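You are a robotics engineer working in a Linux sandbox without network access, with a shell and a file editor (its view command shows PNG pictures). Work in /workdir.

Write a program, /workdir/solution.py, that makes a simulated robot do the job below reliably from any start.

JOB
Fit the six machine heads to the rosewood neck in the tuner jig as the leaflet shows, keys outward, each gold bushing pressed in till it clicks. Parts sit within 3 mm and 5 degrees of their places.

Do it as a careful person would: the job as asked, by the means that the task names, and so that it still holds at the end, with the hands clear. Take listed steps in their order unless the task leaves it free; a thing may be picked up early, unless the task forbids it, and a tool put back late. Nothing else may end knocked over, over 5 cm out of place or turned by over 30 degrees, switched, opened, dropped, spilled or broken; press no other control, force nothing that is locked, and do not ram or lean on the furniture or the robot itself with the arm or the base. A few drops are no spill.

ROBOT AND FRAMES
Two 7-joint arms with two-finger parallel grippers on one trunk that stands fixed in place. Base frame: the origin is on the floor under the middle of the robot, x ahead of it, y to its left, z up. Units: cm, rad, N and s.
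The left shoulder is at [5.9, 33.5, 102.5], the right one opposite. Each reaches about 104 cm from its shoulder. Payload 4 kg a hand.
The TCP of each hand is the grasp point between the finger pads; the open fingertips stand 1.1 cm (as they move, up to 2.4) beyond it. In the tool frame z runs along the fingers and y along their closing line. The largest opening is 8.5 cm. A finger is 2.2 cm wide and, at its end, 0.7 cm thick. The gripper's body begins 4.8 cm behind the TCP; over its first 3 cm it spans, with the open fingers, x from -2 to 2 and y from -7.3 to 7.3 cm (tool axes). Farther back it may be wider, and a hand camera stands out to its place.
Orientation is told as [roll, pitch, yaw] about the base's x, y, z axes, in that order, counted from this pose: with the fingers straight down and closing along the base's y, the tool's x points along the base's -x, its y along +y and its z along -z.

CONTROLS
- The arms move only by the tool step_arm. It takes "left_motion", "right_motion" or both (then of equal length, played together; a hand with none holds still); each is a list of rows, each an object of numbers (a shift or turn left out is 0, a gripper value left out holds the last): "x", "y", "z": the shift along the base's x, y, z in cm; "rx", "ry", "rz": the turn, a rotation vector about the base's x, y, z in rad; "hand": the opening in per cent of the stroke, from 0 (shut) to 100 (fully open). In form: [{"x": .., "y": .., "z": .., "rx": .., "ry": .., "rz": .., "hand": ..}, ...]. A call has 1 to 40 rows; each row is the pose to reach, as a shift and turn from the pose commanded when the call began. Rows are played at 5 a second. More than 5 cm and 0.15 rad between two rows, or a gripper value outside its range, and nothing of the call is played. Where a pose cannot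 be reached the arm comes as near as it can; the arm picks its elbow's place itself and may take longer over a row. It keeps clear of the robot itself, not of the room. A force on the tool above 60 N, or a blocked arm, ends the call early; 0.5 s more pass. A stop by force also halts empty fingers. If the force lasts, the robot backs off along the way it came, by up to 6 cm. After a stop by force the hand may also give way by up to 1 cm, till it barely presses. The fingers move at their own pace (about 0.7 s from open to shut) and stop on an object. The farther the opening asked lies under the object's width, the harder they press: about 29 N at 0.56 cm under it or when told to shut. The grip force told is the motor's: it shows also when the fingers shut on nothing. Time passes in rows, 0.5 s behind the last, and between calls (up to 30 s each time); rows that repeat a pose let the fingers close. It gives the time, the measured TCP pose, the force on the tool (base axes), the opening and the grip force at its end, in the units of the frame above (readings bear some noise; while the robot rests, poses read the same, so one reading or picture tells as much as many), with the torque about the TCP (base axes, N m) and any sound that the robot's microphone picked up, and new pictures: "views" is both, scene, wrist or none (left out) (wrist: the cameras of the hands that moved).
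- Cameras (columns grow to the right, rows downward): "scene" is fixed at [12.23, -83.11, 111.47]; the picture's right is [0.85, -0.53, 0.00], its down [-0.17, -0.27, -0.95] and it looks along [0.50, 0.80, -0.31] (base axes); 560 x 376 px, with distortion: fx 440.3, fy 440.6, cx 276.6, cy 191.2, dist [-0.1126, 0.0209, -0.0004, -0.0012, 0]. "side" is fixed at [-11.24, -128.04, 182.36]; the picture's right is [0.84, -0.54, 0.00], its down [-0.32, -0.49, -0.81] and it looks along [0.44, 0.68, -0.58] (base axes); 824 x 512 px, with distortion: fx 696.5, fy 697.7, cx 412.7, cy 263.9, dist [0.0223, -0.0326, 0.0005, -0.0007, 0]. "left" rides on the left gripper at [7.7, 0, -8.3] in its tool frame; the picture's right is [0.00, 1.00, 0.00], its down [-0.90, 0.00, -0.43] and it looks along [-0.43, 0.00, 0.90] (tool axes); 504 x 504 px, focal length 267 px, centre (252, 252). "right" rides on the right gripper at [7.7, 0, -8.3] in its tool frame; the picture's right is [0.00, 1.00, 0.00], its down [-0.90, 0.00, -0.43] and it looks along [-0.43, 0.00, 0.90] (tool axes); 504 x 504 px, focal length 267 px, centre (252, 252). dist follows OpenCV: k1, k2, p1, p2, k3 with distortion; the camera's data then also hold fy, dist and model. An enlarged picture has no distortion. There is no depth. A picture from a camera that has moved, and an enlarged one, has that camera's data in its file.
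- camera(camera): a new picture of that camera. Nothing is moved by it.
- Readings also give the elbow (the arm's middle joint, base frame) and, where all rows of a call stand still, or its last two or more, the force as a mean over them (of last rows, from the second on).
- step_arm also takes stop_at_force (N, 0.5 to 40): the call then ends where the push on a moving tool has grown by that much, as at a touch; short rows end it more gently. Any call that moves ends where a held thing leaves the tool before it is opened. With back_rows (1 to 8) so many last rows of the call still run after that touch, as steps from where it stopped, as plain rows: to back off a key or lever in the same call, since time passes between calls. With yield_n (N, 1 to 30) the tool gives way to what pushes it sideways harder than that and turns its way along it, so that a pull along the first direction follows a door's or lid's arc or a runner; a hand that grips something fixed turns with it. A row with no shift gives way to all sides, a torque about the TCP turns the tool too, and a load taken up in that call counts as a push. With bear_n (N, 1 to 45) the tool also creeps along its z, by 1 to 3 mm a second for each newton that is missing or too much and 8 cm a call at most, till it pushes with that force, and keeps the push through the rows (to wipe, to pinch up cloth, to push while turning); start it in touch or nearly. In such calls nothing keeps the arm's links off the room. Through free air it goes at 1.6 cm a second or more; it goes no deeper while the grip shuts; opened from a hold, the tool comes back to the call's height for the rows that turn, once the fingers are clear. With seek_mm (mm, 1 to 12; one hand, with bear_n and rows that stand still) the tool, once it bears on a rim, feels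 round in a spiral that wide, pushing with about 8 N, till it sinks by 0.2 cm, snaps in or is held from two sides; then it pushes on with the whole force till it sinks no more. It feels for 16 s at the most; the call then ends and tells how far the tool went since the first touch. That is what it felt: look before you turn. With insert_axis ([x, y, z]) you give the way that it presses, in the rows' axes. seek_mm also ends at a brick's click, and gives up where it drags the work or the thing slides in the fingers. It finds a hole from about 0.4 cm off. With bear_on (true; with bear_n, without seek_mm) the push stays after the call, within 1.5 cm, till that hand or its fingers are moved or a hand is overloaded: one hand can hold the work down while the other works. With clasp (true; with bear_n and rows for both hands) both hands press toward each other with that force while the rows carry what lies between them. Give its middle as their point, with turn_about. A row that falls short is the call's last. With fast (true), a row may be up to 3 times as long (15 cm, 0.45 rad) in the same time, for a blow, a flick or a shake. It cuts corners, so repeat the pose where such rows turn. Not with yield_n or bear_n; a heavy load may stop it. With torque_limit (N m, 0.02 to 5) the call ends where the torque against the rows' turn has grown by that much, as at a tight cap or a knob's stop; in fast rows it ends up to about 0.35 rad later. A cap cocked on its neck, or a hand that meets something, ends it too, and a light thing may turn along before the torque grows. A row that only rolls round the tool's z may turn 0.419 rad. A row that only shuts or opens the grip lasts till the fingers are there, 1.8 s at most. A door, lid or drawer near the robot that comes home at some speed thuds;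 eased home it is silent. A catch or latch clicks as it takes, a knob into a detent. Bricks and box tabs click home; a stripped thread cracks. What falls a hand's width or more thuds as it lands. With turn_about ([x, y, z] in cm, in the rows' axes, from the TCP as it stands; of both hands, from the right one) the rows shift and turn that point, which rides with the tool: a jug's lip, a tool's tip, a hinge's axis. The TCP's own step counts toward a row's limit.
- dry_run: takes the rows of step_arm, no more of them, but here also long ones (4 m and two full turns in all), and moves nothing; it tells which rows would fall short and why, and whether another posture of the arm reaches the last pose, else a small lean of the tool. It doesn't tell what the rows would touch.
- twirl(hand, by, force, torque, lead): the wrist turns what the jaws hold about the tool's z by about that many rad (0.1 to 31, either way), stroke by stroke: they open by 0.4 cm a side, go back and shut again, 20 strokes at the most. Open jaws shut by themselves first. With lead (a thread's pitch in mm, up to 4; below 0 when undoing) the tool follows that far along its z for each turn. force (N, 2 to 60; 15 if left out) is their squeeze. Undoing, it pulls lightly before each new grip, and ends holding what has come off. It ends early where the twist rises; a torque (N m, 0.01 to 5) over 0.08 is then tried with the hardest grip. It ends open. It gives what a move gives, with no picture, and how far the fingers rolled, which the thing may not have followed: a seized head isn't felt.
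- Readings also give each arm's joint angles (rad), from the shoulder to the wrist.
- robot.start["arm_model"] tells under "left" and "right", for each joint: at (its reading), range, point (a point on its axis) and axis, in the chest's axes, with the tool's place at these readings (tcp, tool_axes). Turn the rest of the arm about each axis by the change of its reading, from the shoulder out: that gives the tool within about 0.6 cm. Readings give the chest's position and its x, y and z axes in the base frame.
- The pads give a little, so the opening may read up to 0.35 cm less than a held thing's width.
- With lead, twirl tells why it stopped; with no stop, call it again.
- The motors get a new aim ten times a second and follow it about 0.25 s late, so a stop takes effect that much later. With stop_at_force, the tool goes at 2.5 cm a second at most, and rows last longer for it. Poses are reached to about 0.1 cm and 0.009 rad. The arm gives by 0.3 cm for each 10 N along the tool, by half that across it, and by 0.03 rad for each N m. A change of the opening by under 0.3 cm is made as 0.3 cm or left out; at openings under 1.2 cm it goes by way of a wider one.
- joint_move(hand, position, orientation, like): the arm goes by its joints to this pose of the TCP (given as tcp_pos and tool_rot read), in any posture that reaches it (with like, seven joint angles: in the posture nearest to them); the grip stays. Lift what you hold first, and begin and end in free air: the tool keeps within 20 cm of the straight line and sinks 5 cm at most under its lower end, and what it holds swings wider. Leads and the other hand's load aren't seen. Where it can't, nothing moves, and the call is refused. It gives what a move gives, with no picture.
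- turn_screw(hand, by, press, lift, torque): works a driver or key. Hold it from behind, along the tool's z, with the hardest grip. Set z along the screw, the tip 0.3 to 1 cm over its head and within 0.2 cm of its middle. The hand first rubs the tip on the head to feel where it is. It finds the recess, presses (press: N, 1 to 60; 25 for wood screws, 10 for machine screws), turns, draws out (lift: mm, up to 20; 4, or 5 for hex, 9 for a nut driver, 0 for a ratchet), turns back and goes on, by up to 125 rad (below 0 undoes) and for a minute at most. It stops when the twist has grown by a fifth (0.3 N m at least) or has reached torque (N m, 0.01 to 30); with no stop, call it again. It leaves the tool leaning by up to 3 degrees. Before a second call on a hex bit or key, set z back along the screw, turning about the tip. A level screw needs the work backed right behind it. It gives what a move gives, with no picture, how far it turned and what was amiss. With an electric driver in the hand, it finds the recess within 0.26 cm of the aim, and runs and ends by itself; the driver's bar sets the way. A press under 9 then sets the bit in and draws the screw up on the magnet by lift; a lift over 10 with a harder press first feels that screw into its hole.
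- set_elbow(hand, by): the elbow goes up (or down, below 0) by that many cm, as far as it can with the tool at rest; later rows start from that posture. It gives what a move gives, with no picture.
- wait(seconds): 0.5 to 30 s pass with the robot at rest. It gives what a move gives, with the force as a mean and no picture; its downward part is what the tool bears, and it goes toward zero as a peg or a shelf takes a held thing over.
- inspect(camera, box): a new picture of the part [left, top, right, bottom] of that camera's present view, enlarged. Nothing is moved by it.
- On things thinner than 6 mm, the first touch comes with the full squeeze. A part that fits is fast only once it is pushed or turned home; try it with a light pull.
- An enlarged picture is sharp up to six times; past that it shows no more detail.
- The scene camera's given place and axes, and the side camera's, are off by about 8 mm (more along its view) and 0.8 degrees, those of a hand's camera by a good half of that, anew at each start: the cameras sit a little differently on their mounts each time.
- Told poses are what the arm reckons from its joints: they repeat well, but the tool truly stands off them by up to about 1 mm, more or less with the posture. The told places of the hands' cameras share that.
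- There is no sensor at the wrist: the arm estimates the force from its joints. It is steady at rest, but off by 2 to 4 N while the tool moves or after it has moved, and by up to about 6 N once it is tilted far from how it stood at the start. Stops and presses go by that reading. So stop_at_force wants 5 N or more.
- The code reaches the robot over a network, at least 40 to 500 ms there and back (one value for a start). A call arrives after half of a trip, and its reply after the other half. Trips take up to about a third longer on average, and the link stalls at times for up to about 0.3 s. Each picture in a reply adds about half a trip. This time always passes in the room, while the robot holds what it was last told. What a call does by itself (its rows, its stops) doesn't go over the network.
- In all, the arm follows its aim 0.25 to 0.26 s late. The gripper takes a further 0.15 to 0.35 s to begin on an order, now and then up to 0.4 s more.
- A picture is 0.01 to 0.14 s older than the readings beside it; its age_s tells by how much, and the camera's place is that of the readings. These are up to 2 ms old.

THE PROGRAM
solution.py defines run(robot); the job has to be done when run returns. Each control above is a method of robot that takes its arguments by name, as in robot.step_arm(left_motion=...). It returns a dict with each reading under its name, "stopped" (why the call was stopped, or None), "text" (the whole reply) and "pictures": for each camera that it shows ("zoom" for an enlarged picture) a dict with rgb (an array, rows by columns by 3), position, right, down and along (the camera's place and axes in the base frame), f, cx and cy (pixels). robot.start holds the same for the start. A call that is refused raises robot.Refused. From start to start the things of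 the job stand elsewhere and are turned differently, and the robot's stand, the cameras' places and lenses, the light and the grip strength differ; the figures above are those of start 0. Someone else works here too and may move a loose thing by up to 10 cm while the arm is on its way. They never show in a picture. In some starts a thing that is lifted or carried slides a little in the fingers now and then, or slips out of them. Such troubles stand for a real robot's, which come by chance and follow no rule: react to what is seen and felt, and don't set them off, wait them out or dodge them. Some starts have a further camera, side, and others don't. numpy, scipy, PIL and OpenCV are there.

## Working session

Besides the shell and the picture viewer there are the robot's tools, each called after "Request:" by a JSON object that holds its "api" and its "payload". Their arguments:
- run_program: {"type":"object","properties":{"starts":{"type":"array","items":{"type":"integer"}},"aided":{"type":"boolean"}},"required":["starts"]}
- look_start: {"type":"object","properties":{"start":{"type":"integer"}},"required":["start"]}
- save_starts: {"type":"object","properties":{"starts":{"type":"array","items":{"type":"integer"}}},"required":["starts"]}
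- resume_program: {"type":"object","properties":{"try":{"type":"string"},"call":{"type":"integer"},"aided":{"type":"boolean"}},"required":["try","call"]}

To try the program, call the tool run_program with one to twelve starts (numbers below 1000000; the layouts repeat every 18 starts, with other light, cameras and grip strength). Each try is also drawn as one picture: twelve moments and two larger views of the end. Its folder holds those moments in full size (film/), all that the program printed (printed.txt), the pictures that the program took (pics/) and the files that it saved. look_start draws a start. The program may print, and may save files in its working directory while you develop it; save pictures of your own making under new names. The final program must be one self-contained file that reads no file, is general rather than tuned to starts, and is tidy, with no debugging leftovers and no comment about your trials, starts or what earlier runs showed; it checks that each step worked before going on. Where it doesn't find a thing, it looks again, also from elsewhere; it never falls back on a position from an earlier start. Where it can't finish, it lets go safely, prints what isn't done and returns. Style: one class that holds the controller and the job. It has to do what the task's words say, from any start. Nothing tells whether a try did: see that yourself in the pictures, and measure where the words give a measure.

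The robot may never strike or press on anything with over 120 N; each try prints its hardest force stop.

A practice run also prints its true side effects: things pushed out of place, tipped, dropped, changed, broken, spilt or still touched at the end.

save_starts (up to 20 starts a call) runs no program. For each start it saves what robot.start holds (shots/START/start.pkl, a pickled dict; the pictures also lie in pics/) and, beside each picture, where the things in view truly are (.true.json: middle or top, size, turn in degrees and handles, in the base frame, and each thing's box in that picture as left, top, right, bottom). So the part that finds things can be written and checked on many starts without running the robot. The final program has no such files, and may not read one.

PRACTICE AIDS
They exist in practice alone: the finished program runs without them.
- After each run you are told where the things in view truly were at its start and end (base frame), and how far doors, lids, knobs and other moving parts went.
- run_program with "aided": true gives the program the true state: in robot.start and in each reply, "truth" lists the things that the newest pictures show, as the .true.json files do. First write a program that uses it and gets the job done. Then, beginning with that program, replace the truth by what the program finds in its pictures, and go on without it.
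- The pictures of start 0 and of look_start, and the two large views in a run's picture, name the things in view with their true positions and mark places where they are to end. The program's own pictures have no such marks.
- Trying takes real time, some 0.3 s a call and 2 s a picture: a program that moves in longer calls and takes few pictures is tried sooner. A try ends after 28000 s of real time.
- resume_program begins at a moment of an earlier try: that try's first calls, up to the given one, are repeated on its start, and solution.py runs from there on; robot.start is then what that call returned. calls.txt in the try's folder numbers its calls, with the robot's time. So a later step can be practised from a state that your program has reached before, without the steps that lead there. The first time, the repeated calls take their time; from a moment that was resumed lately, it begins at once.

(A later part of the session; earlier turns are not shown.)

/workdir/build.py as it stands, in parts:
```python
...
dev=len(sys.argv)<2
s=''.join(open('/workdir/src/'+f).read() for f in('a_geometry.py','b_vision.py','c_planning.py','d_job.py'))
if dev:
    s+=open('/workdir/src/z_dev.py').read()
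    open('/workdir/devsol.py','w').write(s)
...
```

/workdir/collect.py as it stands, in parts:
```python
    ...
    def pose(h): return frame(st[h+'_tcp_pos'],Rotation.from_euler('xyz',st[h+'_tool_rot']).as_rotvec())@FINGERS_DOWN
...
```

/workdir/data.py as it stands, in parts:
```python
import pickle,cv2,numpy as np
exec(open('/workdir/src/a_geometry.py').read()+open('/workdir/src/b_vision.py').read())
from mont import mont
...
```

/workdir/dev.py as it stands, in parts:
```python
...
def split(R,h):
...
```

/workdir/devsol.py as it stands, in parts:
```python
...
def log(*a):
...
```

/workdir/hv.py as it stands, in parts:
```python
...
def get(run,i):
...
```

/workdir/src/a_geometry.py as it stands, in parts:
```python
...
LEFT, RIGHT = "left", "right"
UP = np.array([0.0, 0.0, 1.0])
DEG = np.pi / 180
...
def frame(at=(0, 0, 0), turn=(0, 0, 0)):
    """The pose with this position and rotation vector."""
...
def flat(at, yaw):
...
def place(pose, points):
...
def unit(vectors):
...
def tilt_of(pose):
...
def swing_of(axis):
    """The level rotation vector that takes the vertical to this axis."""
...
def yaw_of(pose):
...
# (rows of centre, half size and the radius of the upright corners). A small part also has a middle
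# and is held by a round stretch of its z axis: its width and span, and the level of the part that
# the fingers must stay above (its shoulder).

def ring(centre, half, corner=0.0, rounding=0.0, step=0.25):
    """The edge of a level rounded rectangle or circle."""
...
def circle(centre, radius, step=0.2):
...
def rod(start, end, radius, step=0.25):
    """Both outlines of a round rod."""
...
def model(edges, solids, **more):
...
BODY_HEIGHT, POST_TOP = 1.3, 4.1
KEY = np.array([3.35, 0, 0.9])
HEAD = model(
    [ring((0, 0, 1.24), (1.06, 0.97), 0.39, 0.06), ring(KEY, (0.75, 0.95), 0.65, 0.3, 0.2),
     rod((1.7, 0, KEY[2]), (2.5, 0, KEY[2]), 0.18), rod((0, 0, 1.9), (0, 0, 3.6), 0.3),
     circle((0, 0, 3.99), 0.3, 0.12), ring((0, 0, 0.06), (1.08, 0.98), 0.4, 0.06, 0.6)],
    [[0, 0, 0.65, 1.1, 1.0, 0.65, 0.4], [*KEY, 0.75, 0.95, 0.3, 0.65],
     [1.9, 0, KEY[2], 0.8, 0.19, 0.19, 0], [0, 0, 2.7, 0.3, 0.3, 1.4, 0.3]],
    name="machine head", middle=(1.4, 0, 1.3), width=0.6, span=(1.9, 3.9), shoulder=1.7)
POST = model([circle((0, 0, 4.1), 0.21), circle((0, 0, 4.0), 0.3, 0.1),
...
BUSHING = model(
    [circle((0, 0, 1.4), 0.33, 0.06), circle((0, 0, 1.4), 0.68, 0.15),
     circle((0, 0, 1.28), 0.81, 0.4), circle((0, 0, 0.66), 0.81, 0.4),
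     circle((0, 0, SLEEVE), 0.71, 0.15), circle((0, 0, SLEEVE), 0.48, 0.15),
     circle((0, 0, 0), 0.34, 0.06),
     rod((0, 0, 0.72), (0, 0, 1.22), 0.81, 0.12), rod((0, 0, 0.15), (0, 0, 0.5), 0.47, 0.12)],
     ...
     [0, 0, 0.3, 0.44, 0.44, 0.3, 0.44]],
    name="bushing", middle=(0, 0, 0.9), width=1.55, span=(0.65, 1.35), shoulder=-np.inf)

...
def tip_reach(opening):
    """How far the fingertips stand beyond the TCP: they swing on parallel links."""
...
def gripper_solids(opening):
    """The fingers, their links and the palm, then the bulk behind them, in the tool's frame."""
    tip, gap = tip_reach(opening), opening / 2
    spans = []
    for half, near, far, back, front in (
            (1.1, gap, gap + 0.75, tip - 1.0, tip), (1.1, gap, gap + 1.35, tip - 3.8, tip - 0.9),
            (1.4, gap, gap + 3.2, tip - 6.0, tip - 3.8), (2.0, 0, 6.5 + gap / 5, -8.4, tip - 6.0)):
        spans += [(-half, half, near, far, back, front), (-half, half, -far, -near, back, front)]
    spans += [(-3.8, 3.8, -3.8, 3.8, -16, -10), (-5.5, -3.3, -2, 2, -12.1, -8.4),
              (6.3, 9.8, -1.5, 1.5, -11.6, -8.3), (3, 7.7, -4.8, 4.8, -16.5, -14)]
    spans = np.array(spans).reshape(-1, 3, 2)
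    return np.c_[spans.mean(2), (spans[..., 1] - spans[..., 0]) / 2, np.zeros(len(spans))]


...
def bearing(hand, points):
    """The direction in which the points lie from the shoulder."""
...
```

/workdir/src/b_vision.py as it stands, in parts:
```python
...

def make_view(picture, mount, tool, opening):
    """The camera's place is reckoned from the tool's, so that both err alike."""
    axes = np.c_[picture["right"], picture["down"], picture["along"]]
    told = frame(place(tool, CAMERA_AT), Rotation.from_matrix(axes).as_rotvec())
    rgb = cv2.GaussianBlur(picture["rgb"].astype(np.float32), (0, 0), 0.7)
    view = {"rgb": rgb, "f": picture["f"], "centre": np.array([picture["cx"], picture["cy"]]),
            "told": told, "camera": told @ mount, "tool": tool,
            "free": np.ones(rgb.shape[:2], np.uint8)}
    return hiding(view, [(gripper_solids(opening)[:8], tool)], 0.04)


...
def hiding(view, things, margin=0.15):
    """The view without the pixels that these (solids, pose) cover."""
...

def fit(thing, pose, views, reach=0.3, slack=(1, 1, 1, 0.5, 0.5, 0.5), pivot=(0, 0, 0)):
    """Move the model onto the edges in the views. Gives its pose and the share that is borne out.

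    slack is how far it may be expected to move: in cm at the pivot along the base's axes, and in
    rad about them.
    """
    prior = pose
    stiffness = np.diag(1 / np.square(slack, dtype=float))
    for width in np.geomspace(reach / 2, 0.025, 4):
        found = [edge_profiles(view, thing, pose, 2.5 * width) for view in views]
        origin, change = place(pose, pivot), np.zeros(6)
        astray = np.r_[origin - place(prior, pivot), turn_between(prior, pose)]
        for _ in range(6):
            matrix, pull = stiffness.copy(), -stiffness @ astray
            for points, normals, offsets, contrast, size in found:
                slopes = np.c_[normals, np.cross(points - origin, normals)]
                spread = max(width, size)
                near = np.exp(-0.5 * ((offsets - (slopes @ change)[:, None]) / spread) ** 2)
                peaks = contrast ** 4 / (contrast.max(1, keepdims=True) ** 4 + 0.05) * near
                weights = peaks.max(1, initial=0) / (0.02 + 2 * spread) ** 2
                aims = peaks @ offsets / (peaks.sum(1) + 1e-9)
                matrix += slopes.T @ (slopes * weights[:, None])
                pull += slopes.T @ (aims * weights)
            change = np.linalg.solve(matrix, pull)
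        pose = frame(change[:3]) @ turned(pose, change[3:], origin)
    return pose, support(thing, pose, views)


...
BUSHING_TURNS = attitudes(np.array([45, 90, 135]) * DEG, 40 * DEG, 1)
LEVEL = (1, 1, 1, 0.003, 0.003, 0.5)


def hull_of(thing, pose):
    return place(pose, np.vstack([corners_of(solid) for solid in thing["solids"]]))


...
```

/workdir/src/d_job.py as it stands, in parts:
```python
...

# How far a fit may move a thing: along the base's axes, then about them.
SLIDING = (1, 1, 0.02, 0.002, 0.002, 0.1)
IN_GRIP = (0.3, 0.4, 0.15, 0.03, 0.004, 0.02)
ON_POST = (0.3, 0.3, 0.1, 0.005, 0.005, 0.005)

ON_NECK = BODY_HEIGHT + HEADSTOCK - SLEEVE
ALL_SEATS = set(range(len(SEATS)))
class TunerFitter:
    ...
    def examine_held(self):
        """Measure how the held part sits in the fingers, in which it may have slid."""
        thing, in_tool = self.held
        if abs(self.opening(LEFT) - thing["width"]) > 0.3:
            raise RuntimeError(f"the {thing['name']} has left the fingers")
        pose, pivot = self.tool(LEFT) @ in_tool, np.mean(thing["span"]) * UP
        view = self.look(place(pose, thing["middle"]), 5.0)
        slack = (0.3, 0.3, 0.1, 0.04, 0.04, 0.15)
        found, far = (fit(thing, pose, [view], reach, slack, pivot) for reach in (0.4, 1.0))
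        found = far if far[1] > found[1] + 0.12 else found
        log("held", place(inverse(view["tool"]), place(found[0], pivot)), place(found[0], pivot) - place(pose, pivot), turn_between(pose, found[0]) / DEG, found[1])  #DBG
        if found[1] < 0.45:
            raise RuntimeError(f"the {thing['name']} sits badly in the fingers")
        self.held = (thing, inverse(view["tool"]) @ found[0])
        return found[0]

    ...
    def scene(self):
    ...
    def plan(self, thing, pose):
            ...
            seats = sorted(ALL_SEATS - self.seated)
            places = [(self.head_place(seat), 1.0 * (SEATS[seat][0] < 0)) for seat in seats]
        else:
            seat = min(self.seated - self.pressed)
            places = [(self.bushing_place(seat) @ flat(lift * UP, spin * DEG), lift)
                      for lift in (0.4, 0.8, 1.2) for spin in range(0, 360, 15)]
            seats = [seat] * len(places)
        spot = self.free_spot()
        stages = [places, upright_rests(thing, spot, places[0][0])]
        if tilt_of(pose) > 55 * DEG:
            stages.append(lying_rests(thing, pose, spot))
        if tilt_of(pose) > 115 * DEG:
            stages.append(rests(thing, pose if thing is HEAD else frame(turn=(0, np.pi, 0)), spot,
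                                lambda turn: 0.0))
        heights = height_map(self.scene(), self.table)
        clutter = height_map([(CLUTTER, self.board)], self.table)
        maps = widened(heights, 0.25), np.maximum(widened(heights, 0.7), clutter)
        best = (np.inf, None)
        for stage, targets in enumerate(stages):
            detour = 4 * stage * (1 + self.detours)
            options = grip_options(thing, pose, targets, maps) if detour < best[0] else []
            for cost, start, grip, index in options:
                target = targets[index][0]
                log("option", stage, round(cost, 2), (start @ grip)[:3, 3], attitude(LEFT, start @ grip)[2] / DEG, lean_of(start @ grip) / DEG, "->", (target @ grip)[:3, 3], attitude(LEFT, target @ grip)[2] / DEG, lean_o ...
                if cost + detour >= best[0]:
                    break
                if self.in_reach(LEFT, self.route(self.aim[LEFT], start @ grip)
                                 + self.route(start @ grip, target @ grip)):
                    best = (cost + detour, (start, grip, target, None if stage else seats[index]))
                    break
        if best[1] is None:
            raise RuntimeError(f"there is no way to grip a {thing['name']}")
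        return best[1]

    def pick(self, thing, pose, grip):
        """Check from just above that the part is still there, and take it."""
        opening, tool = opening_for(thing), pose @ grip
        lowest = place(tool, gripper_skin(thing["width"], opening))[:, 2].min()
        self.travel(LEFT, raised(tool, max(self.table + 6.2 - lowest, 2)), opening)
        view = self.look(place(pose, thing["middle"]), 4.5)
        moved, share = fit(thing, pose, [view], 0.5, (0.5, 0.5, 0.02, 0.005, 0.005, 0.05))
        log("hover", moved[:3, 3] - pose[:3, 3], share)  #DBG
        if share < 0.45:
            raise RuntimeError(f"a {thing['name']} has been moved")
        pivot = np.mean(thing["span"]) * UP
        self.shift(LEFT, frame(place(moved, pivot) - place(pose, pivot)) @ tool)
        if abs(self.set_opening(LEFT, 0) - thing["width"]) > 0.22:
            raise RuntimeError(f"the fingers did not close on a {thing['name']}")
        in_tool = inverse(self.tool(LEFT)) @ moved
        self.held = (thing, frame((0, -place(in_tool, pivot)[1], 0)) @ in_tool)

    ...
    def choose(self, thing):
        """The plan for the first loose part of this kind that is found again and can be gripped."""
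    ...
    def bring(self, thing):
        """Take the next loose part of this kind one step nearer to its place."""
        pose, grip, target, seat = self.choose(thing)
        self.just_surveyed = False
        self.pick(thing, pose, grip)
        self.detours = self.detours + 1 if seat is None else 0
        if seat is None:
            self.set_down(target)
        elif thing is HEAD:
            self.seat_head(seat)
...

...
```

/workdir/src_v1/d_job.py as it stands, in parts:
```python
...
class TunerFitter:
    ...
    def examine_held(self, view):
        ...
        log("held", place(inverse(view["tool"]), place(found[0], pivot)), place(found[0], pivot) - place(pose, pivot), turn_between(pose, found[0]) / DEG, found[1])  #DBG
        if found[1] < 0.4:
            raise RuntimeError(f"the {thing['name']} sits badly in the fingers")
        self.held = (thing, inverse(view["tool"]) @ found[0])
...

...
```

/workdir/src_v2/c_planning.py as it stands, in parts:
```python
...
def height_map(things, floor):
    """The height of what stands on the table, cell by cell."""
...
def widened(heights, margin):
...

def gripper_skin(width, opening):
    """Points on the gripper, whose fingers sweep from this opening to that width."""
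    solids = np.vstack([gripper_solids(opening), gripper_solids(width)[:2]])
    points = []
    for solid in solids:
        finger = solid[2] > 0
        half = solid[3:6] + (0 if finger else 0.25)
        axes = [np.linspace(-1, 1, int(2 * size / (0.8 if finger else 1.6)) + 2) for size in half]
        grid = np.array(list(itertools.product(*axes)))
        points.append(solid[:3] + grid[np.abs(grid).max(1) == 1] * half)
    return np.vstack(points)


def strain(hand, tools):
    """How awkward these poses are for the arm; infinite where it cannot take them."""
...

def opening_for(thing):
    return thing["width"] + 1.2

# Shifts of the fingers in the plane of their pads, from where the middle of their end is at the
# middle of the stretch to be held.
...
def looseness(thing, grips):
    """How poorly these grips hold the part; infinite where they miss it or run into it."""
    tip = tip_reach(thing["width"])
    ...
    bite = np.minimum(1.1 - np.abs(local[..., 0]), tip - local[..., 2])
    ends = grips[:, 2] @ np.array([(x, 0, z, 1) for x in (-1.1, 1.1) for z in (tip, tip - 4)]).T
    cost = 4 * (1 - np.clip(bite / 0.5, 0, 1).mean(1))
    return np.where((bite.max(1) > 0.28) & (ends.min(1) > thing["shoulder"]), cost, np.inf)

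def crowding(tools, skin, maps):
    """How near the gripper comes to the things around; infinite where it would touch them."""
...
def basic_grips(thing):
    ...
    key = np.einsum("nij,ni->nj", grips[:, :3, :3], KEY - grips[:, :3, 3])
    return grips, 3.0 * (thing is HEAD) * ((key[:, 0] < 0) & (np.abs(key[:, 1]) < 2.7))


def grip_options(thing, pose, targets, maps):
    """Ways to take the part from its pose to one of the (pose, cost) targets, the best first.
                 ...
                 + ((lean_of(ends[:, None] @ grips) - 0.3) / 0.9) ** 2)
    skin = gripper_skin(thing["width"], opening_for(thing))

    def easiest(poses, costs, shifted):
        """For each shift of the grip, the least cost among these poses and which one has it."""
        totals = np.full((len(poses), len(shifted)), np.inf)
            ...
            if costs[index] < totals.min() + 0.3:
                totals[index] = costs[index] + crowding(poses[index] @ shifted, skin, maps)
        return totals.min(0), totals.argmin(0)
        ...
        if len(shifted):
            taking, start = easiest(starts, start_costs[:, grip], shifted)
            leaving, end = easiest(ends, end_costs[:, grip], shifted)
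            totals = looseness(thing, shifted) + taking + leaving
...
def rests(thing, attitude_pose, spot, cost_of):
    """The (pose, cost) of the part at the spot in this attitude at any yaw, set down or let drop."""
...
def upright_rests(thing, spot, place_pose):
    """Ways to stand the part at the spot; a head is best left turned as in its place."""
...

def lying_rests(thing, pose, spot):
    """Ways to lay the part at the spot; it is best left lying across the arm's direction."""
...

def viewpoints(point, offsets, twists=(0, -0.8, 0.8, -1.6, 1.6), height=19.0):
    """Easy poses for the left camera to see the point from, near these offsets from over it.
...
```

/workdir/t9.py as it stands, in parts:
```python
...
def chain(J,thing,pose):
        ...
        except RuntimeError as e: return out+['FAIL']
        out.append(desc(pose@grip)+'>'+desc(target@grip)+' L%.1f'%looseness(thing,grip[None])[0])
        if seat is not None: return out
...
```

View /tmp/m.png

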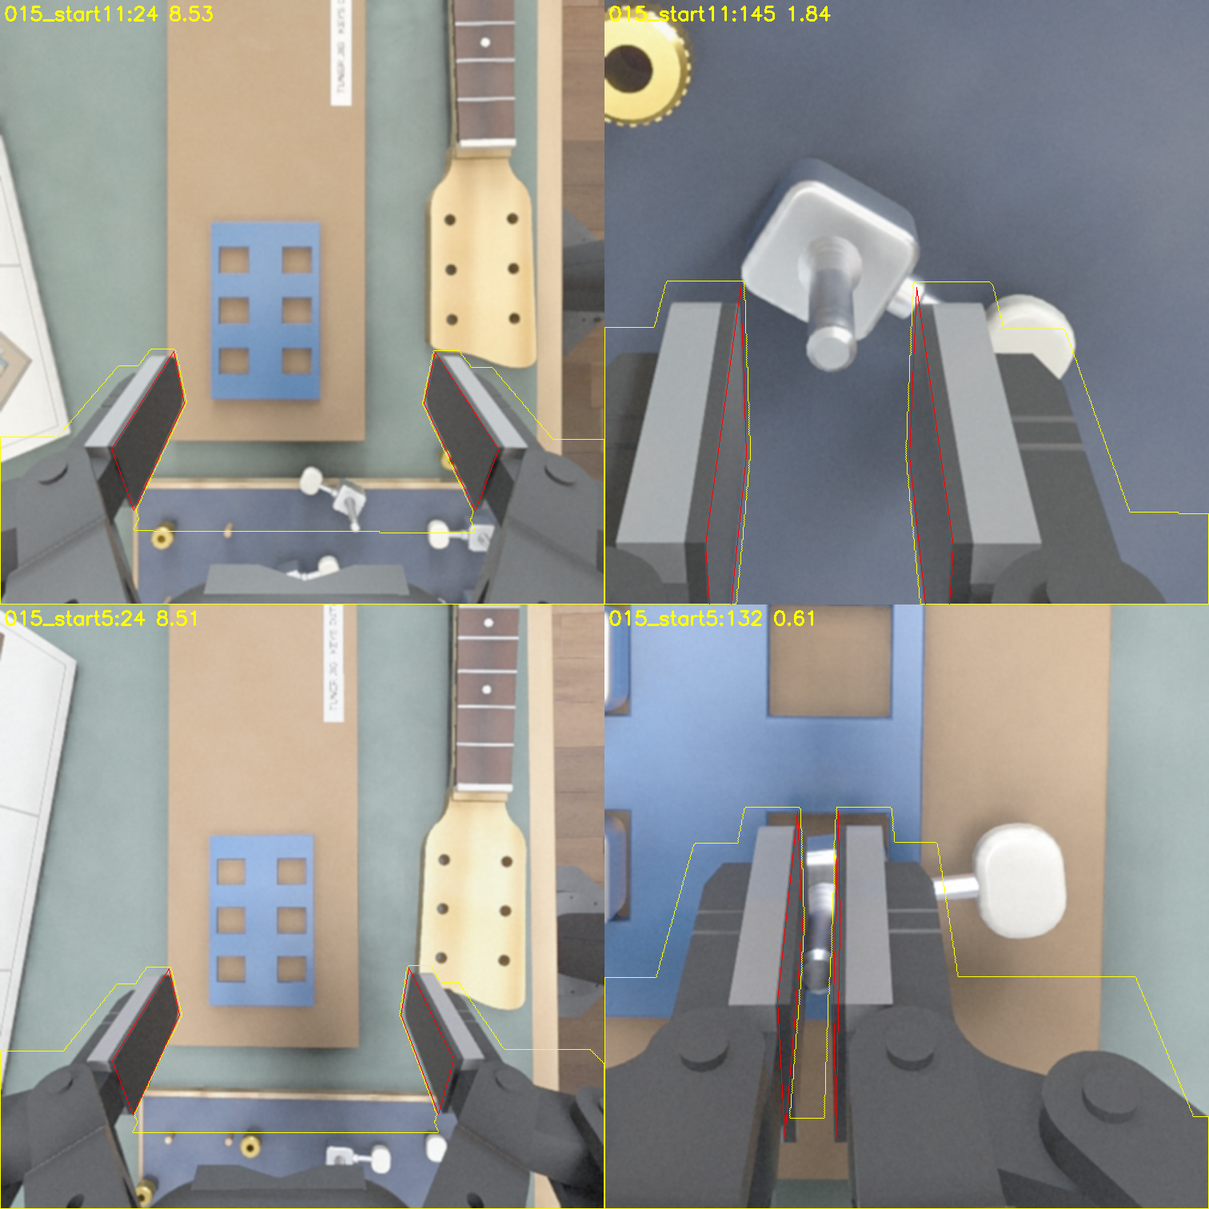

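```bash
cd /workdir; cp -r src src_v3; grep -h "\] press" runs/015_start{0,5,11}/log.txt | awk '{printf "%s ",$5}'; echo; python3 - <<'E'
s=open('/workdir/src/a_geometry.py').read()
old=s[s.index("    tip, gap = tip_reach(opening), opening / 2\n"):s.index("        spans += [(-half")]
new='''    tip, gap = tip_reach(opening), opening / 2
    knuckle, spans = tip - 4.8 + gap / 8, []
    for half, near, far, back, front in (
            (1.1, gap, gap + 0.75, tip - 1.3, tip), (1.1, gap, gap + 1.3, knuckle, tip - 1.2),
            (1.4, gap, gap + 3.2, tip - 6.0, knuckle), (2.0, 0, 6.5 + gap / 5, -8.4, tip - 6.0)):
'''
s=s.replace(old,new); open('/workdir/src/a_geometry.py','w').write(s)
s=open('/workdir/src/b_vision.py').read()
s=s.replace('''def fit(thing, pose, views, reach=0.3, slack=(1, 1, 1, 0.5, 0.5, 0.5), pivot=(0, 0, 0)):
    """Move the model onto the edges in the views. Gives its pose and the share that is borne out.

    slack is how far it may be expected to move: in cm at the pivot along the base's axes, and in
    rad about them.
    """
    prior = pose
    stiffness = np.diag(1 / np.square(slack, dtype=float))
''','''def fit(thing, pose, views, reach=0.3, slack=FREE, pivot=(0, 0, 0), axes=np.eye(3)):
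    """Move the model onto the edges in the views. Gives its pose and the share that is borne out.

    slack is how far it may be expected to move: in cm at the pivot along the axes (the columns),
    and in rad about them.
    """
    prior, softness = pose, np.kron(np.eye(2), axes) / slack
    stiffness = softness @ softness.T
''')
s=s.replace('''
def make_view(''','''
# How far a fit may move a thing: along three axes, then about them.
FREE = (1, 1, 1, 0.5, 0.5, 0.5)
LEVEL = (1, 1, 1, 0.003, 0.003, 0.5)


def make_view(''',1).replace('''LEVEL = (1, 1, 1, 0.003, 0.003, 0.5)


def hull_of''','''

def hull_of''')
open('/workdir/src/b_vision.py','w').write(s)
E
cat > ht.py <<'E'
exec(open('/workdir/hv.py').read().split("if __name__")[0])
def prep(d):
    v=d['view']; v={**v,'rgb':v['rgb'].astype(np.float32),'free':np.ones_like(v['free'])}
    return hiding(v,[(gripper_solids(d['opening'])[:8],v['tool'])],0.04)
def old(th,pose,v):
    pivot=np.mean(th['span'])*UP; slack=(0.3,0.3,0.1,0.04,0.04,0.15)
    f,far=(fit(th,pose,[v],r,slack,pivot) for r in (.4,1.)); return far if far[1]>f[1]+.12 else f
def new(sy=0.02,reaches=(.15,.4,1.),gain=.06,sx=.2,sp=.03,ss=.1):
  def g(th,pose,v):
    pivot=np.mean(th['span'])*UP; y=v['tool'][:3,1]; x=unit(np.cross(y,pose[:3,2])); axes=np.c_[x,y,np.cross(x,y)]
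    fs=[fit(th,pose,[v],r,(sx,sy,0.1,0.003,sp,ss),pivot,axes) for r in reaches]
    return max(enumerate(fs),key=lambda e:e[1][1]-gain*e[0])[1]
  return g
def ev(fn,show=False):
    E=[]
    for d in D:
        if d['name'][0]!='m' or not d['truth'] or d['run'][:3]=='013' or d['truth'][0]['tilt']>10: continue
        v=prep(d); pose=v['tool']@d['first']; p,sh=fn(HEAD,pose,v); t=d['truth'][0]
        dy=(yaw_of(p)/DEG-90-t.get('turn',t.get('yaw'))+180)%360-180
        ty=flat(t['centre'],(t.get('turn',t.get('yaw'))+90)*DEG); dp=p[:3,3]-place(ty,(-1.5,0,-2.05))
        E.append([*dp,dy,tilt_of(p)/DEG-t['tilt'],sh])
        if show and (np.linalg.norm(dp[:2])>.2 or abs(dy)>1.6 or sh<.65): print(d['run'],d['i'],np.array(E[-1]))
    E=np.array(E); print(len(E),'mean',E.mean(0),'sd',E.std(0),'max',np.abs(E).max(0),'minsh',E[:,5].min().round(2))
if __name__=='__main__':
    ev(lambda th,p,v:(p,1)); ev(old,True); ev(new(),True); ev(new(.01)); ev(new(.05)); ev(new(.02,sp=.01)); ev(new(.02,sx=.05,sp=.01))
E
time python3 ht.py
```

```text
0.00 0.02 -0.07 -0.01 -0.00 -0.01 -0.05 -0.05 -0.06 -0.06 -0.04 -0.04 -0.01 -0.03 -0.03 0.00 -0.03 -0.01 
161 mean [-0.01  0.01 -0.04  0.    0.11  1.  ] sd [0.06 0.06 0.09 1.13 0.33 0.  ] max [0.19 0.21 0.29 6.81 1.86 1.  ] minsh 1.0
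014_start1 190 [ 0.02  0.27 -0.06  3.95  1.29  0.82]
014_start1 211 [-0.04  0.19 -0.09  2.34  0.09  0.71]
014_start1 232 [-0.02  0.15 -0.11  1.7   0.33  0.74]
014_start1 271 [ 0.01  0.14 -0.16  1.88  0.27  0.78]
014_start6 164 [ 0.09  0.03 -0.04  2.12 -0.77  0.83]
014_start6 183 [ 0.08  0.1  -0.03  3.    0.55  0.76]
014_start6 186 [0.07 0.05 0.01 1.69 0.48 0.78]
014_start9 154 [ 0.05 -0.   -0.06  1.01 -0.57  0.57]
014_start9 171 [ 0.02 -0.09 -0.02  0.29  1.14  0.61]
014_start9 174 [ 0.01 -0.08 -0.14  0.44 -0.33  0.62]
015_start0 173 [ 0.01  0.02 -0.03  2.26  0.63  0.75]
015_start11 113 [ 0.05  0.06 -0.03  1.81 -0.16  0.88]
015_start11 150 [ 0.1   0.12 -0.02  3.26  0.48  0.73]
015_start11 221 [0.05 0.12 0.03 2.28 0.54 0.71]
015_start11 224 [ 0.03  0.16 -0.03  1.98 -0.47  0.81]
015_start12 118 [-0.12 -0.05  0.07  1.67  0.69  0.79]
015_start2 73 [ 0.02  0.13 -0.08  1.6  -0.48  0.74]
015_start2 204 [ 0.09  0.09 -0.08  2.    0.9   0.82]
015_start2 223 [ 0.08  0.08  0.02  1.75 -0.3   0.75]
015_start5 90 [-0.02 -0.05  0.12  0.7   0.5   0.61]
015_start5 93 [-0.04  0.19  0.17  4.33  0.53  0.74]
015_start8 110 [ 0.07  0.07 -0.25  1.79  0.78  0.78]
015_start8 113 [ 0.1   0.14 -0.24  3.09  1.2   0.82]
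015_start8 171 [ 0.14  0.18 -0.29  2.73  0.82  0.68]
015_start8 174 [ 0.11  0.17 -0.22  2.41 -0.06  0.81]
161 mean [-0.    0.02 -0.04  0.62  0.29  0.84] sd [0.07 0.07 0.09 0.92 0.54 0.08] max [0.19 0.27 0.29 4.33 2.17 0.98] minsh 0.57
014_start1 142 [-0.12  0.15 -0.07  1.85  0.74  0.78]
014_start1 187 [-0.09  0.06 -0.01  0.52  0.19  0.63]
014_start1 190 [-0.    0.07 -0.09  0.6   0.32  0.64]
014_start1 192 [-0.05  0.03 -0.04  0.5  -0.64  0.64]
014_start1 195 [-0.03 -0.   -0.07  0.14 -0.65  0.63]
014_start10 130 [ 0.06  0.14 -0.19  1.74 -0.36  0.92]
014_start9 154 [ 0.03 -0.02 -0.07  2.03 -0.43  0.66]
014_start9 171 [ 0.03 -0.1  -0.02  0.53  0.52  0.5 ]
014_start9 174 [-0.   -0.09 -0.15  0.58  0.61  0.54]
015_start0 115 [-0.1   0.03 -0.06  1.66 -0.09  0.71]
015_start0 151 [-0.04 -0.01 -0.04 -0.42  0.2   0.5 ]
015_start11 113 [ 0.    0.06 -0.05  1.84 -0.19  0.88]
015_start12 118 [-0.13 -0.05  0.06  1.7   0.61  0.8 ]
015_start5 90 [-0.04 -0.06  0.1   0.59  0.32  0.63]
015_start5 93 [-0.07 -0.    0.13  1.01  0.16  0.64]
015_start8 113 [ 0.03  0.16 -0.29  2.46  1.03  0.89]
161 mean [-0.01  0.02 -0.06  0.3   0.2   0.83] sd [0.06 0.05 0.09 0.74 0.4  0.09] max [0.19 0.17 0.29 2.46 1.93 0.98] minsh 0.5
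161 mean [-0.01  0.02 -0.06  0.28  0.21  0.82] sd [0.06 0.05 0.09 0.77 0.4  0.09] max [0.19 0.16 0.28 2.39 1.93 0.98] minsh 0.5
161 mean [-0.01  0.02 -0.05  0.38  0.18  0.83] sd [0.06 0.05 0.09 0.71 0.4  0.1 ] max [0.19 0.19 0.29 2.7  1.76 0.98] minsh 0.5
161 mean [-0.01  0.02 -0.06  0.35  0.11  0.82] sd [0.06 0.05 0.09 0.74 0.33 0.09] max [0.19 0.16 0.28 2.09 1.91 0.98] minsh 0.5
161 mean [-0.01  0.02 -0.05  0.32  0.11  0.82] sd [0.06 0.05 0.09 0.76 0.33 0.1 ] max [0.19 0.21 0.29 1.93 1.93 0.97] minsh 0.48
real	0m30.070s
user	0m29.980s
sys	0m0.219s
```

```bash
cd /workdir; cat > ht2.py <<'E'
exec(open('/workdir/ht.py').read().split("if __name__")[0])
print(D[20]['truth'])
def mk(cx=3.35,hx=.75,hy=.95,c=.65,r=.3,kz=.9):
    global HEAD
    K=np.array([cx,0,kz])
    HEAD=model([ring((0, 0, 1.24), (1.06, 0.97), 0.39, 0.06), ring(K,(hx,hy),c,r,0.2),
     rod((1.7, 0, kz), (2.5, 0, kz), 0.18), rod((0, 0, 1.9), (0, 0, 3.6), 0.3),
     circle((0, 0, 3.99), 0.3, 0.12), ring((0, 0, 0.06), (1.08, 0.98), 0.4, 0.06, 0.6)],
    [[0, 0, 0.65, 1.1, 1.0, 0.65, 0.4], [*K, hx,hy, 0.3, c],
     [1.9, 0, kz, 0.8, 0.19, 0.19, 0], [0, 0, 2.7, 0.3, 0.3, 1.4, 0.3]],span=(1.9,3.9))
for kw in [{},dict(cx=3.4,hx=.8),dict(cx=3.4,hx=.8,c=.6),dict(cx=3.4,hx=.8,c=.7),dict(cx=3.375,hx=.775),dict(cx=3.4,hx=.8,r=.2),dict(r=.2),dict(c=.55),dict(cx=3.4),dict(cx=3.4,hx=.8,hy=1.)]:
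    mk(**kw); print(kw,end=' '); ev(new(.02,sp=.01))
E
python3 ht2.py
```

```text
Traceback (most recent call last):
  File "/workdir/ht2.py", line 1, in <module>
    exec(open('/workdir/ht.py').read().split("if __name__")[0])
    ~~~~^^^^^^^^^^^^^^^^^^^^^^^^^^^^^^^^^^^^^^^^^^^^^^^^^^^^^^^
  File "<string>", line 1
    exec(open('/workdir/hv.py').read().split("
                                             ^
SyntaxError: unterminated string literal (detected at line 1)
```

```bash
cd /workdir; sed -i '1s/.*/exec(open("\/workdir\/ht.py").read().rsplit("if __name__",1)[0])/' ht2.py; python3 ht2.py
```

```text
[{'name': 'machine head', 'centre': [77.0, -3.2, 79.1], 'size': [2.0, 5.2, 4.1], 'yaw': -90.0, 'tilt': 0, 'foot_top_z': [77.0, 81.1]}]
{} 161 mean [-0.01  0.02 -0.06  0.35  0.11  0.82] sd [0.06 0.05 0.09 0.74 0.33 0.09] max [0.19 0.16 0.28 2.09 1.91 0.98] minsh 0.5
{'cx': 3.4, 'hx': 0.8} 161 mean [-0.02  0.02 -0.05  0.48  0.12  0.72] sd [0.07 0.05 0.09 0.86 0.33 0.08] max [0.22 0.2  0.28 2.3  1.9  0.92] minsh 0.46
{'cx': 3.4, 'hx': 0.8, 'c': 0.6} 161 mean [-0.01  0.02 -0.05  0.5   0.12  0.71] sd [0.06 0.05 0.09 0.82 0.33 0.07] max [0.22 0.2  0.28 2.46 1.89 0.87] minsh 0.51
{'cx': 3.4, 'hx': 0.8, 'c': 0.7} 161 mean [-0.02  0.02 -0.05  0.36  0.12  0.74] sd [0.06 0.05 0.09 0.94 0.33 0.08] max [0.21 0.18 0.28 2.78 1.9  0.93] minsh 0.47
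{'cx': 3.375, 'hx': 0.775} 161 mean [-0.02  0.02 -0.06  0.43  0.12  0.8 ] sd [0.06 0.05 0.09 0.85 0.33 0.09] max [0.18 0.17 0.28 2.35 1.9  0.96] minsh 0.49
{'cx': 3.4, 'hx': 0.8, 'r': 0.2} 161 mean [-0.02  0.02 -0.05  0.4   0.12  0.7 ] sd [0.07 0.05 0.09 0.87 0.33 0.08] max [0.22 0.18 0.28 2.37 1.9  0.92] minsh 0.46
{'r': 0.2} 161 mean [-0.01  0.02 -0.06  0.33  0.11  0.81] sd [0.06 0.05 0.09 0.79 0.33 0.11] max [0.19 0.18 0.29 2.1  1.91 0.98] minsh 0.51
{'c': 0.55} 161 mean [-0.01  0.02 -0.06  0.4   0.11  0.82] sd [0.06 0.05 0.09 0.81 0.33 0.1 ] max [0.2  0.16 0.3  2.22 1.9  0.98] minsh 0.5
{'cx': 3.4} 161 mean [-0.03  0.03 -0.06  0.19  0.11  0.79] sd [0.06 0.05 0.09 0.99 0.33 0.1 ] max [0.2  0.19 0.29 3.14 1.91 0.95] minsh 0.48
{'cx': 3.4, 'hx': 0.8, 'hy': 1.0} 161 mean [-0.01  0.01 -0.05  0.32  0.12  0.69] sd [0.07 0.05 0.09 0.49 0.33 0.08] max [0.21 0.2  0.28 1.59 1.9  0.84] minsh 0.45
```

```bash
cd /workdir; python3 - <<'E'
def sub(f,old,new):
    s=open(f).read(); assert old in s,(f,old); open(f,'w').write(s.replace(old,new))
A,B,C,D=['/workdir/src/'+f for f in('a_geometry.py','b_vision.py','c_planning.py','d_job.py')]
sub(A,'''# and is held by a round stretch of its z axis: its width and span, and the level of the part that
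# the fingers must stay above (its shoulder).''','''# and is held by a round stretch of its z axis, of some width and span; the fingers have to keep
# off its other solids.''')
sub(A,'''KEY = np.array([3.35, 0, 0.9])
''','''KEY = np.array([3.35, 0, 0.9])
BODY_AND_KEY = [[0, 0, 0.65, 1.1, 1.0, 0.65, 0.4], [*KEY, 0.75, 0.95, 0.3, 0.65],
                [1.9, 0, KEY[2], 0.8, 0.19, 0.19, 0], [0, 0, 1.4, 0.36, 0.36, 0.1, 0.36]]
''')
sub(A,'''    [[0, 0, 0.65, 1.1, 1.0, 0.65, 0.4], [*KEY, 0.75, 0.95, 0.3, 0.65],
     [1.9, 0, KEY[2], 0.8, 0.19, 0.19, 0], [0, 0, 2.7, 0.3, 0.3, 1.4, 0.3]],
    name="machine head", middle=(1.4, 0, 1.3), width=0.6, span=(1.9, 3.9), shoulder=1.7)''','''    BODY_AND_KEY + [[0, 0, 2.7, 0.3, 0.3, 1.4, 0.3]],
    name="machine head", middle=(1.4, 0, 1.3), width=0.6, span=(1.9, 3.9),
    other={"solids": np.array(BODY_AND_KEY)})''')
sub(A,'''span=(0.65, 1.35), shoulder=-np.inf)''','''span=(0.65, 1.35), other={"solids": []})''')
sub(C,'''    """How poorly these grips hold the part; infinite where they miss it or run into it."""''','''    """How poorly these grips hold the part; infinite where they miss it."""''')
sub(C,'''    ends = grips[:, 2] @ np.array([(x, 0, z, 1) for x in (-1.1, 1.1) for z in (tip, tip - 4)]).T
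''','')
sub(C,'''    return np.where((bite.max(1) > 0.28) & (ends.min(1) > thing["shoulder"]), cost, np.inf)''','''    return np.where(bite.max(1) > 0.28, cost, np.inf)''')
sub(C,'''    return grips, 3.0 * (thing is HEAD) * ((key[:, 0] < 0) & (np.abs(key[:, 1]) < 2.7))''','''    return grips, (thing is HEAD) * np.clip(-0.8 * key[:, 0], 0, 3)''')
sub(C,'''    skin = gripper_skin(thing["width"], opening_for(thing))

    def easiest(poses, costs, shifted):''','''    skin = gripper_skin(thing["width"], opening_for(thing))
    with_part = np.maximum(maps[0], widened(height_map([(thing["other"], pose)], 0), 0.25))

    def easiest(poses, costs, shifted, around):''')
sub(C,"crowding(poses[index] @ shifted, skin, maps)","crowding(poses[index] @ shifted, skin, around)")
sub(C,'''            taking, start = easiest(starts, start_costs[:, grip], shifted)
            leaving, end = easiest(ends, end_costs[:, grip], shifted)''','''            taking, start = easiest(starts, start_costs[:, grip], shifted, (with_part, maps[1]))
            leaving, end = easiest(ends, end_costs[:, grip], shifted, maps)''')
s=open(C).read()
old=s[s.index("def lying_rests"):s.index("def viewpoints")]
sub(C,old,'''def tilted_rests(thing, pose, tilts, spot):
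    """Ways to lay the part at the spot with these tilts, best across the arm's direction."""
    if thing is BUSHING:
        turns = [frame(turn=(0, side * tilt, 0)) for tilt in tilts for side in (1, -1)]
    else:
        axis = unit(swing_of(unit(pose[:3, 2] + (1e-3, 0, 0))))
        turns = [frame(turn=axis * (tilt - tilt_of(pose))) @ pose for tilt in tilts]
    outward = flat(spot, bearing(LEFT, spot))[:3, 0]

    def cost_of(turn):
        return 2 * abs(turn[:3, 2] @ outward) - 3 * min(turn[2, 2], 0)

    return [rest for turn in turns for rest in rests(thing, turn, spot, cost_of)]


''')
s=open(D).read()
old=s[s.index("        stages = [places, upright_rests"):s.index("        heights = height_map(self.scene(), self.table)\n        clutter")]
sub(D,old,'''        stages = [places, upright_rests(thing, spot, places[0][0]),
                  tilted_rests(thing, pose, (90 * DEG, 105 * DEG), spot),
                  tilted_rests(thing, pose, [tilt_of(pose)], spot)]
''')
s=open(D).read()
old=s[s.index("        slack = (0.3, 0.3, 0.1, 0.04, 0.04, 0.15)"):s.index('        log("held"')]
sub(D,old,'''        closing = view["tool"][:3, 1]
        across = unit(np.cross(closing, pose[:3, 2]))
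        axes = np.c_[across, closing, np.cross(across, closing)]
        found = (pose, 0.0)
        for reach in (0.15, 0.4, 1.0):
            further = fit(thing, pose, [view], reach, IN_FINGERS, pivot, axes)
            found = further if further[1] > found[1] + 0.07 else found
''')
sub(D,'''        if found[1] < 0.45:
            raise RuntimeError(f"the {thing['name']} sits''','''        if found[1] < 0.4:
            raise RuntimeError(f"the {thing['name']} sits''')
sub(D,'''# How far a fit may move a thing: along the base's axes, then about them.
SLIDING = (1, 1, 0.02, 0.002, 0.002, 0.1)
IN_GRIP = (0.3, 0.4, 0.15, 0.03, 0.004, 0.02)
ON_POST = (0.3, 0.3, 0.1, 0.005, 0.005, 0.005)

''','')
sub(B,'''LEVEL = (1, 1, 1, 0.003, 0.003, 0.5)
''','''LEVEL = (1, 1, 1, 0.003, 0.003, 0.5)
SLIDING = (1, 1, 0.02, 0.002, 0.002, 0.1)
ON_POST = (0.3, 0.3, 0.1, 0.005, 0.005, 0.005)
IN_FINGERS = (0.2, 0.02, 0.1, 0.003, 0.02, 0.1)
CARRIED = (0.3, 0.4, 0.15, 0.03, 0.004, 0.02)
''')
s=open(D).read(); open(D,'w').write(s.replace('IN_GRIP','CARRIED'))
E
python3 build.py; cat t8.py | head -30; time python3 t9.py 2>&1 | cut -c1-200
```

```text
1585 lines
exec(open('/workdir/devsol.py').read())
import pickle,time
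from data import loadv
res=pickle.load(open('/tmp/cal.pkl','rb'))
class R: i=0
LOG['robot']=R; LOG['f']=open('/dev/null','w')
def desc(t): return '%4d/%3d'%(attitude(LEFT,t)[2]/DEG,lean_of(t)/DEG)
def settle(J,thing,target):
    if tilt_of(target)<1 or thing is HEAD or tilt_of(target)>2.5: return resting(thing,target,J.free_spot())
    return resting(thing,turned(target,-unit(swing_of(target[:3,2]))*(tilt_of(target)-np.pi/2),target[:3,3]),J.free_spot())
if __name__=='__main__':
  for s in map(int,sys.argv[1:]):
    tr,o=loadv(s); mount,jig,neck,board=res[s]
    sv=[make_view(p,mount,tool,op) for n,p,tool,op in o if n in('survey',)]
    J=TunerFitter.__new__(TunerFitter); J.jig=jig; J.neck=neck; J.board=board; J.table=jig[2,3]-JIG_BASE; J.seated=set(); J.pressed=set(); J.held=None; J.aim={LEFT:PARKED[LEFT]}; J.in_reach=lambda *a:True; J.detours=0
    J.loose=sorted([(HEAD,p) for p,_ in heads_in(sv,(67,board[1,3]-3),(20,17),J.table,6)],key=lambda e:tilt_of(e[1])>.26)
    for t in sorted(tr,key=lambda t:t.get('tilt',0)):
        if t['name']=='gold bushing': J.loose.append((BUSHING,frame(t['centre'],(t['tilt']*DEG,0,0))@frame((0,0,-.7))))
    print('start',s)
    for k in range(22):
        if not J.loose: break
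        thing,pose=J.loose.pop(0); t0=time.time()
        if thing is BUSHING: J.neck=raised(jig,1.3); J.seated=set(range(6))
        print(' ',thing['name'][:1],round(tilt_of(pose)/DEG),end=' ')
        try: pose,grip,target,seat=J.plan(thing,pose)
        except RuntimeError as e: print(e); continue
        print(desc(pose@grip),'>',desc(target@grip),'L%.1f'%looseness(thing,grip[None])[0],seat,'%.0fs'%(time.time()-t0),end=' |' if k%3<2 else '\n')
        if seat is None: J.loose.insert(0,(thing,settle(J,thing,target))); J.detours+=1; continue
        J.detours=0
        if thing is HEAD: J.seated.add(seat)
[' -90/-33>  69/ 45 L3.1', '-110/  0> -89/  0 L0.5']
[' -90/-33>  69/ 45 L3.1', '-110/  0> -89/  0 L0.5']
[' -90/-33>  69/ 45 L2.7', '-110/  0> -89/  0 L0.5']
m 90 [76. 33. 76.] [1.  0.1 0. ] ['   7/  7> -92/  7 L1.1', '  78/ 60>-104/-29 L3.4']
b 90 [75. 19. 75.] [-0.6  0.8  0. ] ['FAIL']
m 90 [57. 31. 76.] [-0.4  0.9  0. ] [' -65/ 67>-179/-22 L1.5']
b 180 [61. 14. 75.] [-0.  0. -1.] ['  45/ 60>  79/-14 L2.6', '  79/ 60>  75/-29 L2.1']
m 120 [54. 26. 77.] [ 0.6 -0.6 -0.5] [' -45/  0> -85/ 29 L2.5', '  94/ 60>  90/-29 L2.6']
b 90 [61. 16. 75.] [-0.2  1.   0. ] [' -80/ 60>-149/-29 L1.1']
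m 90 [77. 31. 76.] [-0.4 -0.9  0. ] ['  67/ 60> -90/-29 L2.1', ' -90/  0> -89/  0 L0.5']
b 180 [79. -1. 77.] [ 0. -0. -1.] [' -33/ 22> -59/ 22 L3.3', '  60/ 67>  80/ -7 L2.7', '  79/ 60>  75/-29 L2.1']
m 90 [66. 31. 76.] [-0.6 -0.8  0. ] ['  54/ 67>-120/-22 L1.5', ' -45/  7>-104/  7 L0.5']
b 90 [52. 14. 75.] [ 1.  -0.1  0. ] ['  -6/-37> -74/ 52 L1.7']
m 120 [64. 28. 77.] [ 0.5 -0.7 -0.5] [' -57/  0>  82/ 29 L2.5', '-105/ 60>-104/-29 L3.4']
b 180 [68. 29. 76.] [ 0.  0. -1.] ['  59/ 67>  80/ -7 L2.7', '-100/-45> -74/ 45 L1.7']
m 90 [75. 36. 76.] [-1.   0.1  0. ] ['  -4/  7> -84/  7 L1.0', ' -84/ 67>  90/-22 L1.4']
b 90 [74. 36. 76.] [ 0.7 -0.7  0. ] [' -48/  7>  80/  7 L2.3', '  80/-37> -74/ 52 L1.7']
m 90 [80. 37. 76.] [-1.  -0.1  0. ] ['   5/ 14>  85/ 14 L2.7', '  94/ 60>-164/-29 L3.4']
b 180 [56. 37. 76.] [-0. -0. -1.] ['  75/ 60>  79/-14 L2.6', '  79/ 60>  75/-29 L2.1']
m 120 [66. 37. 77.] [-0.8 -0.4 -0.5] ['  26/  0> -93/-29 L2.5', ' -93/ 67>  90/-22 L1.4']
b 90 [74. 23. 76.] [ 0.3 -1.   0. ] [' -73/-22> -89/ 67 L1.6']
m 90 [69. 36. 76.] [-1.   0.2  0. ] [' -10/  7> -90/  7 L1.0', ' -99/ 60>-104/-29 L3.4']
b 180 [62. 15. 75.] [ 0. -0. -1.] ['  43/ 60>  79/-14 L2.6', '-100/-45> -74/ 45 L1.7']
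m 90 [54.  8. 77.] [0.9 0.4 0. ] ['-157/  7>  82/  7 L1.0', '  91/ 60>-164/-29 L3.4']
b 90 [69. 29. 76.] [-0.5  0.9  0. ] [' 121/-30> -89/ 59 L1.6']
m 120 [63. 29. 77.] [ 0.8  0.2 -0.5] ['  14/  0> -85/ 29 L2.9', '  94/ 60>  90/-29 L2.6']
b 180 [82. 12. 75.] [-0.  0. -1.] ['FAIL']
m 90 [66. 34. 76.] [-0.6  0.8  0. ] [' -55/ 67>  90/-22 L1.4']
b 90 [77. -2. 76.] [ 0.3 -1.   0. ] ['FAIL']
m 90 [73.  9. 77.] [-0.9 -0.5  0. ] ['  28/  7> -91/  7 L1.0', ' -91/ 67>-179/-22 L1.5']
b 180 [79. -1. 77.] [-0.  0. -1.] ['FAIL']
m 120 [67. 35. 77.] [ 0.4  0.8 -0.5] ['  65/  0>  85/ 29 L2.5', ' -94/ 67>  90/-22 L1.4']
b 90 [62.  8. 75.] [-1.  -0.2  0. ] ['   9/  0>  80/  0 L0.0', '-100/-45> -74/ 45 L1.7']
m 90 [57. 35. 76.] [-0.7 -0.7  0. ] ['  48/  0> -91/  0 L1.0', '-100/ 60>-104/-29 L3.4']
b 180 [72. 36. 76.] [-0. -0. -1.] ['  63/ 60>  79/-14 L2.6', '  79/ 60>  75/-29 L2.1']
m 90 [56. 23. 76.] [-0.  1.  0.] [' -89/ 60>-179/-29 L2.1']
b 90 [57. 13. 75.] [-1.   0.2  0. ] [' -12/  0>  80/  0 L0.0', '  80/ 60>  75/-29 L2.1']
m 120 [77. 37. 77.] [-0.3  0.8 -0.5] [' -67/  7> -87/-22 L3.3', ' -96/ 60>-104/-29 L3.4']
b 180 [61.  5. 75.] [-0.  0. -1.] ['  42/ 60>  79/-14 L2.6', '  79/ 60>  75/-29 L2.1']
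real	1m7.844s
user	1m9.494s
sys	0m5.531s
```

```bash
cd /workdir; cat > ed.py <<'E'
A,B,C,D,Z=['/workdir/src/'+f for f in('a_geometry.py','b_vision.py','c_planning.py','d_job.py','z_dev.py')]
def sub(f,old,new):
    s=open(f).read(); assert s.count(old)==1,(f,old,s.count(old)); open(f,'w').write(s.replace(old,new))
def between(f,a,b,new):
    s=open(f).read(); i=s.index(a); j=s.index(b,i); open(f,'w').write(s[:i]+new+s[j:])
E
python3 - <<'E'
exec(open('/workdir/ed.py').read())
between(C,"def gripper_skin","def strain",'''def gripper_skin(width, opening):
    """Points on the gripper, whose fingers sweep from this opening to that width."""
    solids = np.vstack([gripper_solids(width)[:2], gripper_solids(opening)])
    points = []
    for index, solid in enumerate(solids):
        margin, spacing = (0, 0.8) if index < 6 else (0.25, 1.6)
        half = solid[3:6] + margin
        axes = [np.linspace(-1, 1, int(2 * size / spacing) + 2) for size in half]
        grid = np.array(list(itertools.product(*axes)))
        points.append(solid[:3] + grid[np.abs(grid).max(1) == 1] * half)
    return np.vstack(points)


''')
between(C,"def opening_for","# Shifts of the fingers",'''# The room that the fingers keep from other things, and what they make do with in a tight spot.
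ROOMY, TIGHT = 0.3, 0.1


def opening_for(thing, room=ROOMY):
    return thing["width"] + 3 * (room + 0.1)


''')
sub(C,'''def grip_options(thing, pose, targets, maps):''','''def grip_options(thing, pose, targets, heights, clutter, room):''')
between(C,'''    skin = gripper_skin(thing["width"], opening_for(thing))''',"    def easiest",'''    skin = gripper_skin(thing["width"], opening_for(thing, room))
    with_part = np.maximum(heights, height_map([(thing["other"], pose)], 0))
    near = np.maximum(widened(heights, 0.7), clutter)
    start_maps, end_maps = ((widened(each, room), near) for each in (with_part, heights))

''')
sub(C,"def easiest(poses, costs, shifted, around):","def easiest(poses, costs, shifted, maps):")
sub(C,"shifted, skin, around)","shifted, skin, maps)")
sub(C,"shifted, (with_part, maps[1]))","shifted, start_maps)")
sub(C,"end_costs[:, grip], shifted, maps)","end_costs[:, grip], shifted, end_maps)")
between(D,"        maps = widened(heights, 0.25)","            for cost, start, grip, index in options:",'''        best = (np.inf, None)
        for room, (stage, targets) in itertools.product((ROOMY, TIGHT), enumerate(stages)):
            detour = 4 * stage * (1 + self.detours) + 12 * (room == TIGHT)
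            if detour >= best[0]:
                continue
            options = grip_options(thing, pose, targets, heights, clutter, room)
''')
sub(D,"best = (cost + detour, (start, grip, target, None if stage else seats[index]))","seat = None if stage else seats[index]\n                    best = (cost + detour, (start, grip, opening_for(thing, room), target, seat))")
sub(D,'''    def pick(self, thing, pose, grip):''','''    def pick(self, thing, pose, grip, opening):''')
sub(D,'''        opening, tool = opening_for(thing), pose @ grip
''','''        tool = pose @ grip
''')
sub(D,"pose, grip, target, seat = self.choose(thing)","pose, grip, opening, target, seat = self.choose(thing)")
sub(D,"self.pick(thing, pose, grip)","self.pick(thing, pose, grip, opening)")
sub(D,'log("option", stage,','log("option", stage, room,')
E
sed -i 's/pose,grip,target,seat=J.plan/pose,grip,op,target,seat=J.plan/' t8.py t9.py; sed -i "s/+' L%.1f'%looseness(thing,grip\[None\])\[0\])/+' L%.1f'%looseness(thing,grip[None])[0]+'T'*(op<thing['width']+1))/" t9.py; python3 build.py; python3 -c "print(round(0.25/0.1))"; time python3 t9.py 2>&1 | cut -c1-200 | grep "T\|FAIL\|LOOP\|^\[\|L3"
```

```text
1593 lines
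2
[' -90/-33>  70/ 45 L3.4', '-110/  0> -89/  0 L0.5']
[' -90/-33>  69/ 45 L3.5', '-110/  0> -89/  0 L0.5']
['  89/-12> -89/  0 L1.1', ' -98/ 59>-104/-29 L3.4']
m 90 [76. 33. 76.] [1.  0.1 0. ] ['   7/  7> -92/  7 L1.1', '  78/ 60>-104/-29 L3.4']
b 180 [79. -1. 77.] [ 0. -0. -1.] [' -33/ 22> -59/ 22 L3.3', '  60/ 67>  80/ -7 L2.7', '  79/ 60>  75/-29 L2.1']
m 120 [64. 28. 77.] [ 0.5 -0.7 -0.5] [' -57/  0>  82/ 29 L2.6', '-105/ 60>-104/-29 L3.4']
m 90 [80. 37. 76.] [-1.  -0.1  0. ] ['  14/ 60>-164/-29 L3.4']
m 90 [69. 36. 76.] [-1.   0.2  0. ] [' -10/  7> -90/  7 L1.0', ' -99/ 60>-104/-29 L3.4']
m 90 [54.  8. 77.] [0.9 0.4 0. ] ['-157/  7>  82/  7 L1.1', '  91/ 60>-164/-29 L3.4']
b 180 [82. 12. 75.] [-0.  0. -1.] ['  -3/ 15>  40/ 15 L3.3T', '  59/ 67>  80/ -7 L2.7', '-100/-45>  30/ 45 L1.7']
b 90 [77. -2. 76.] [ 0.3 -1.   0. ] ['FAIL']
b 180 [79. -1. 77.] [-0.  0. -1.] [' -36/ 15>  39/ 15 L3.0', '  59/ 67>  80/ -7 L2.7', '-100/-45> -74/ 45 L1.7']
m 90 [57. 35. 76.] [-0.7 -0.7  0. ] ['  48/  0> -91/  0 L1.0', '-100/ 60>-104/-29 L3.4']
m 120 [77. 37. 77.] [-0.3  0.8 -0.5] [' -67/  7> -87/-22 L3.3', ' -96/ 60>-104/-29 L3.4']
real	1m28.433s
user	1m21.450s
sys	0m8.469s
```

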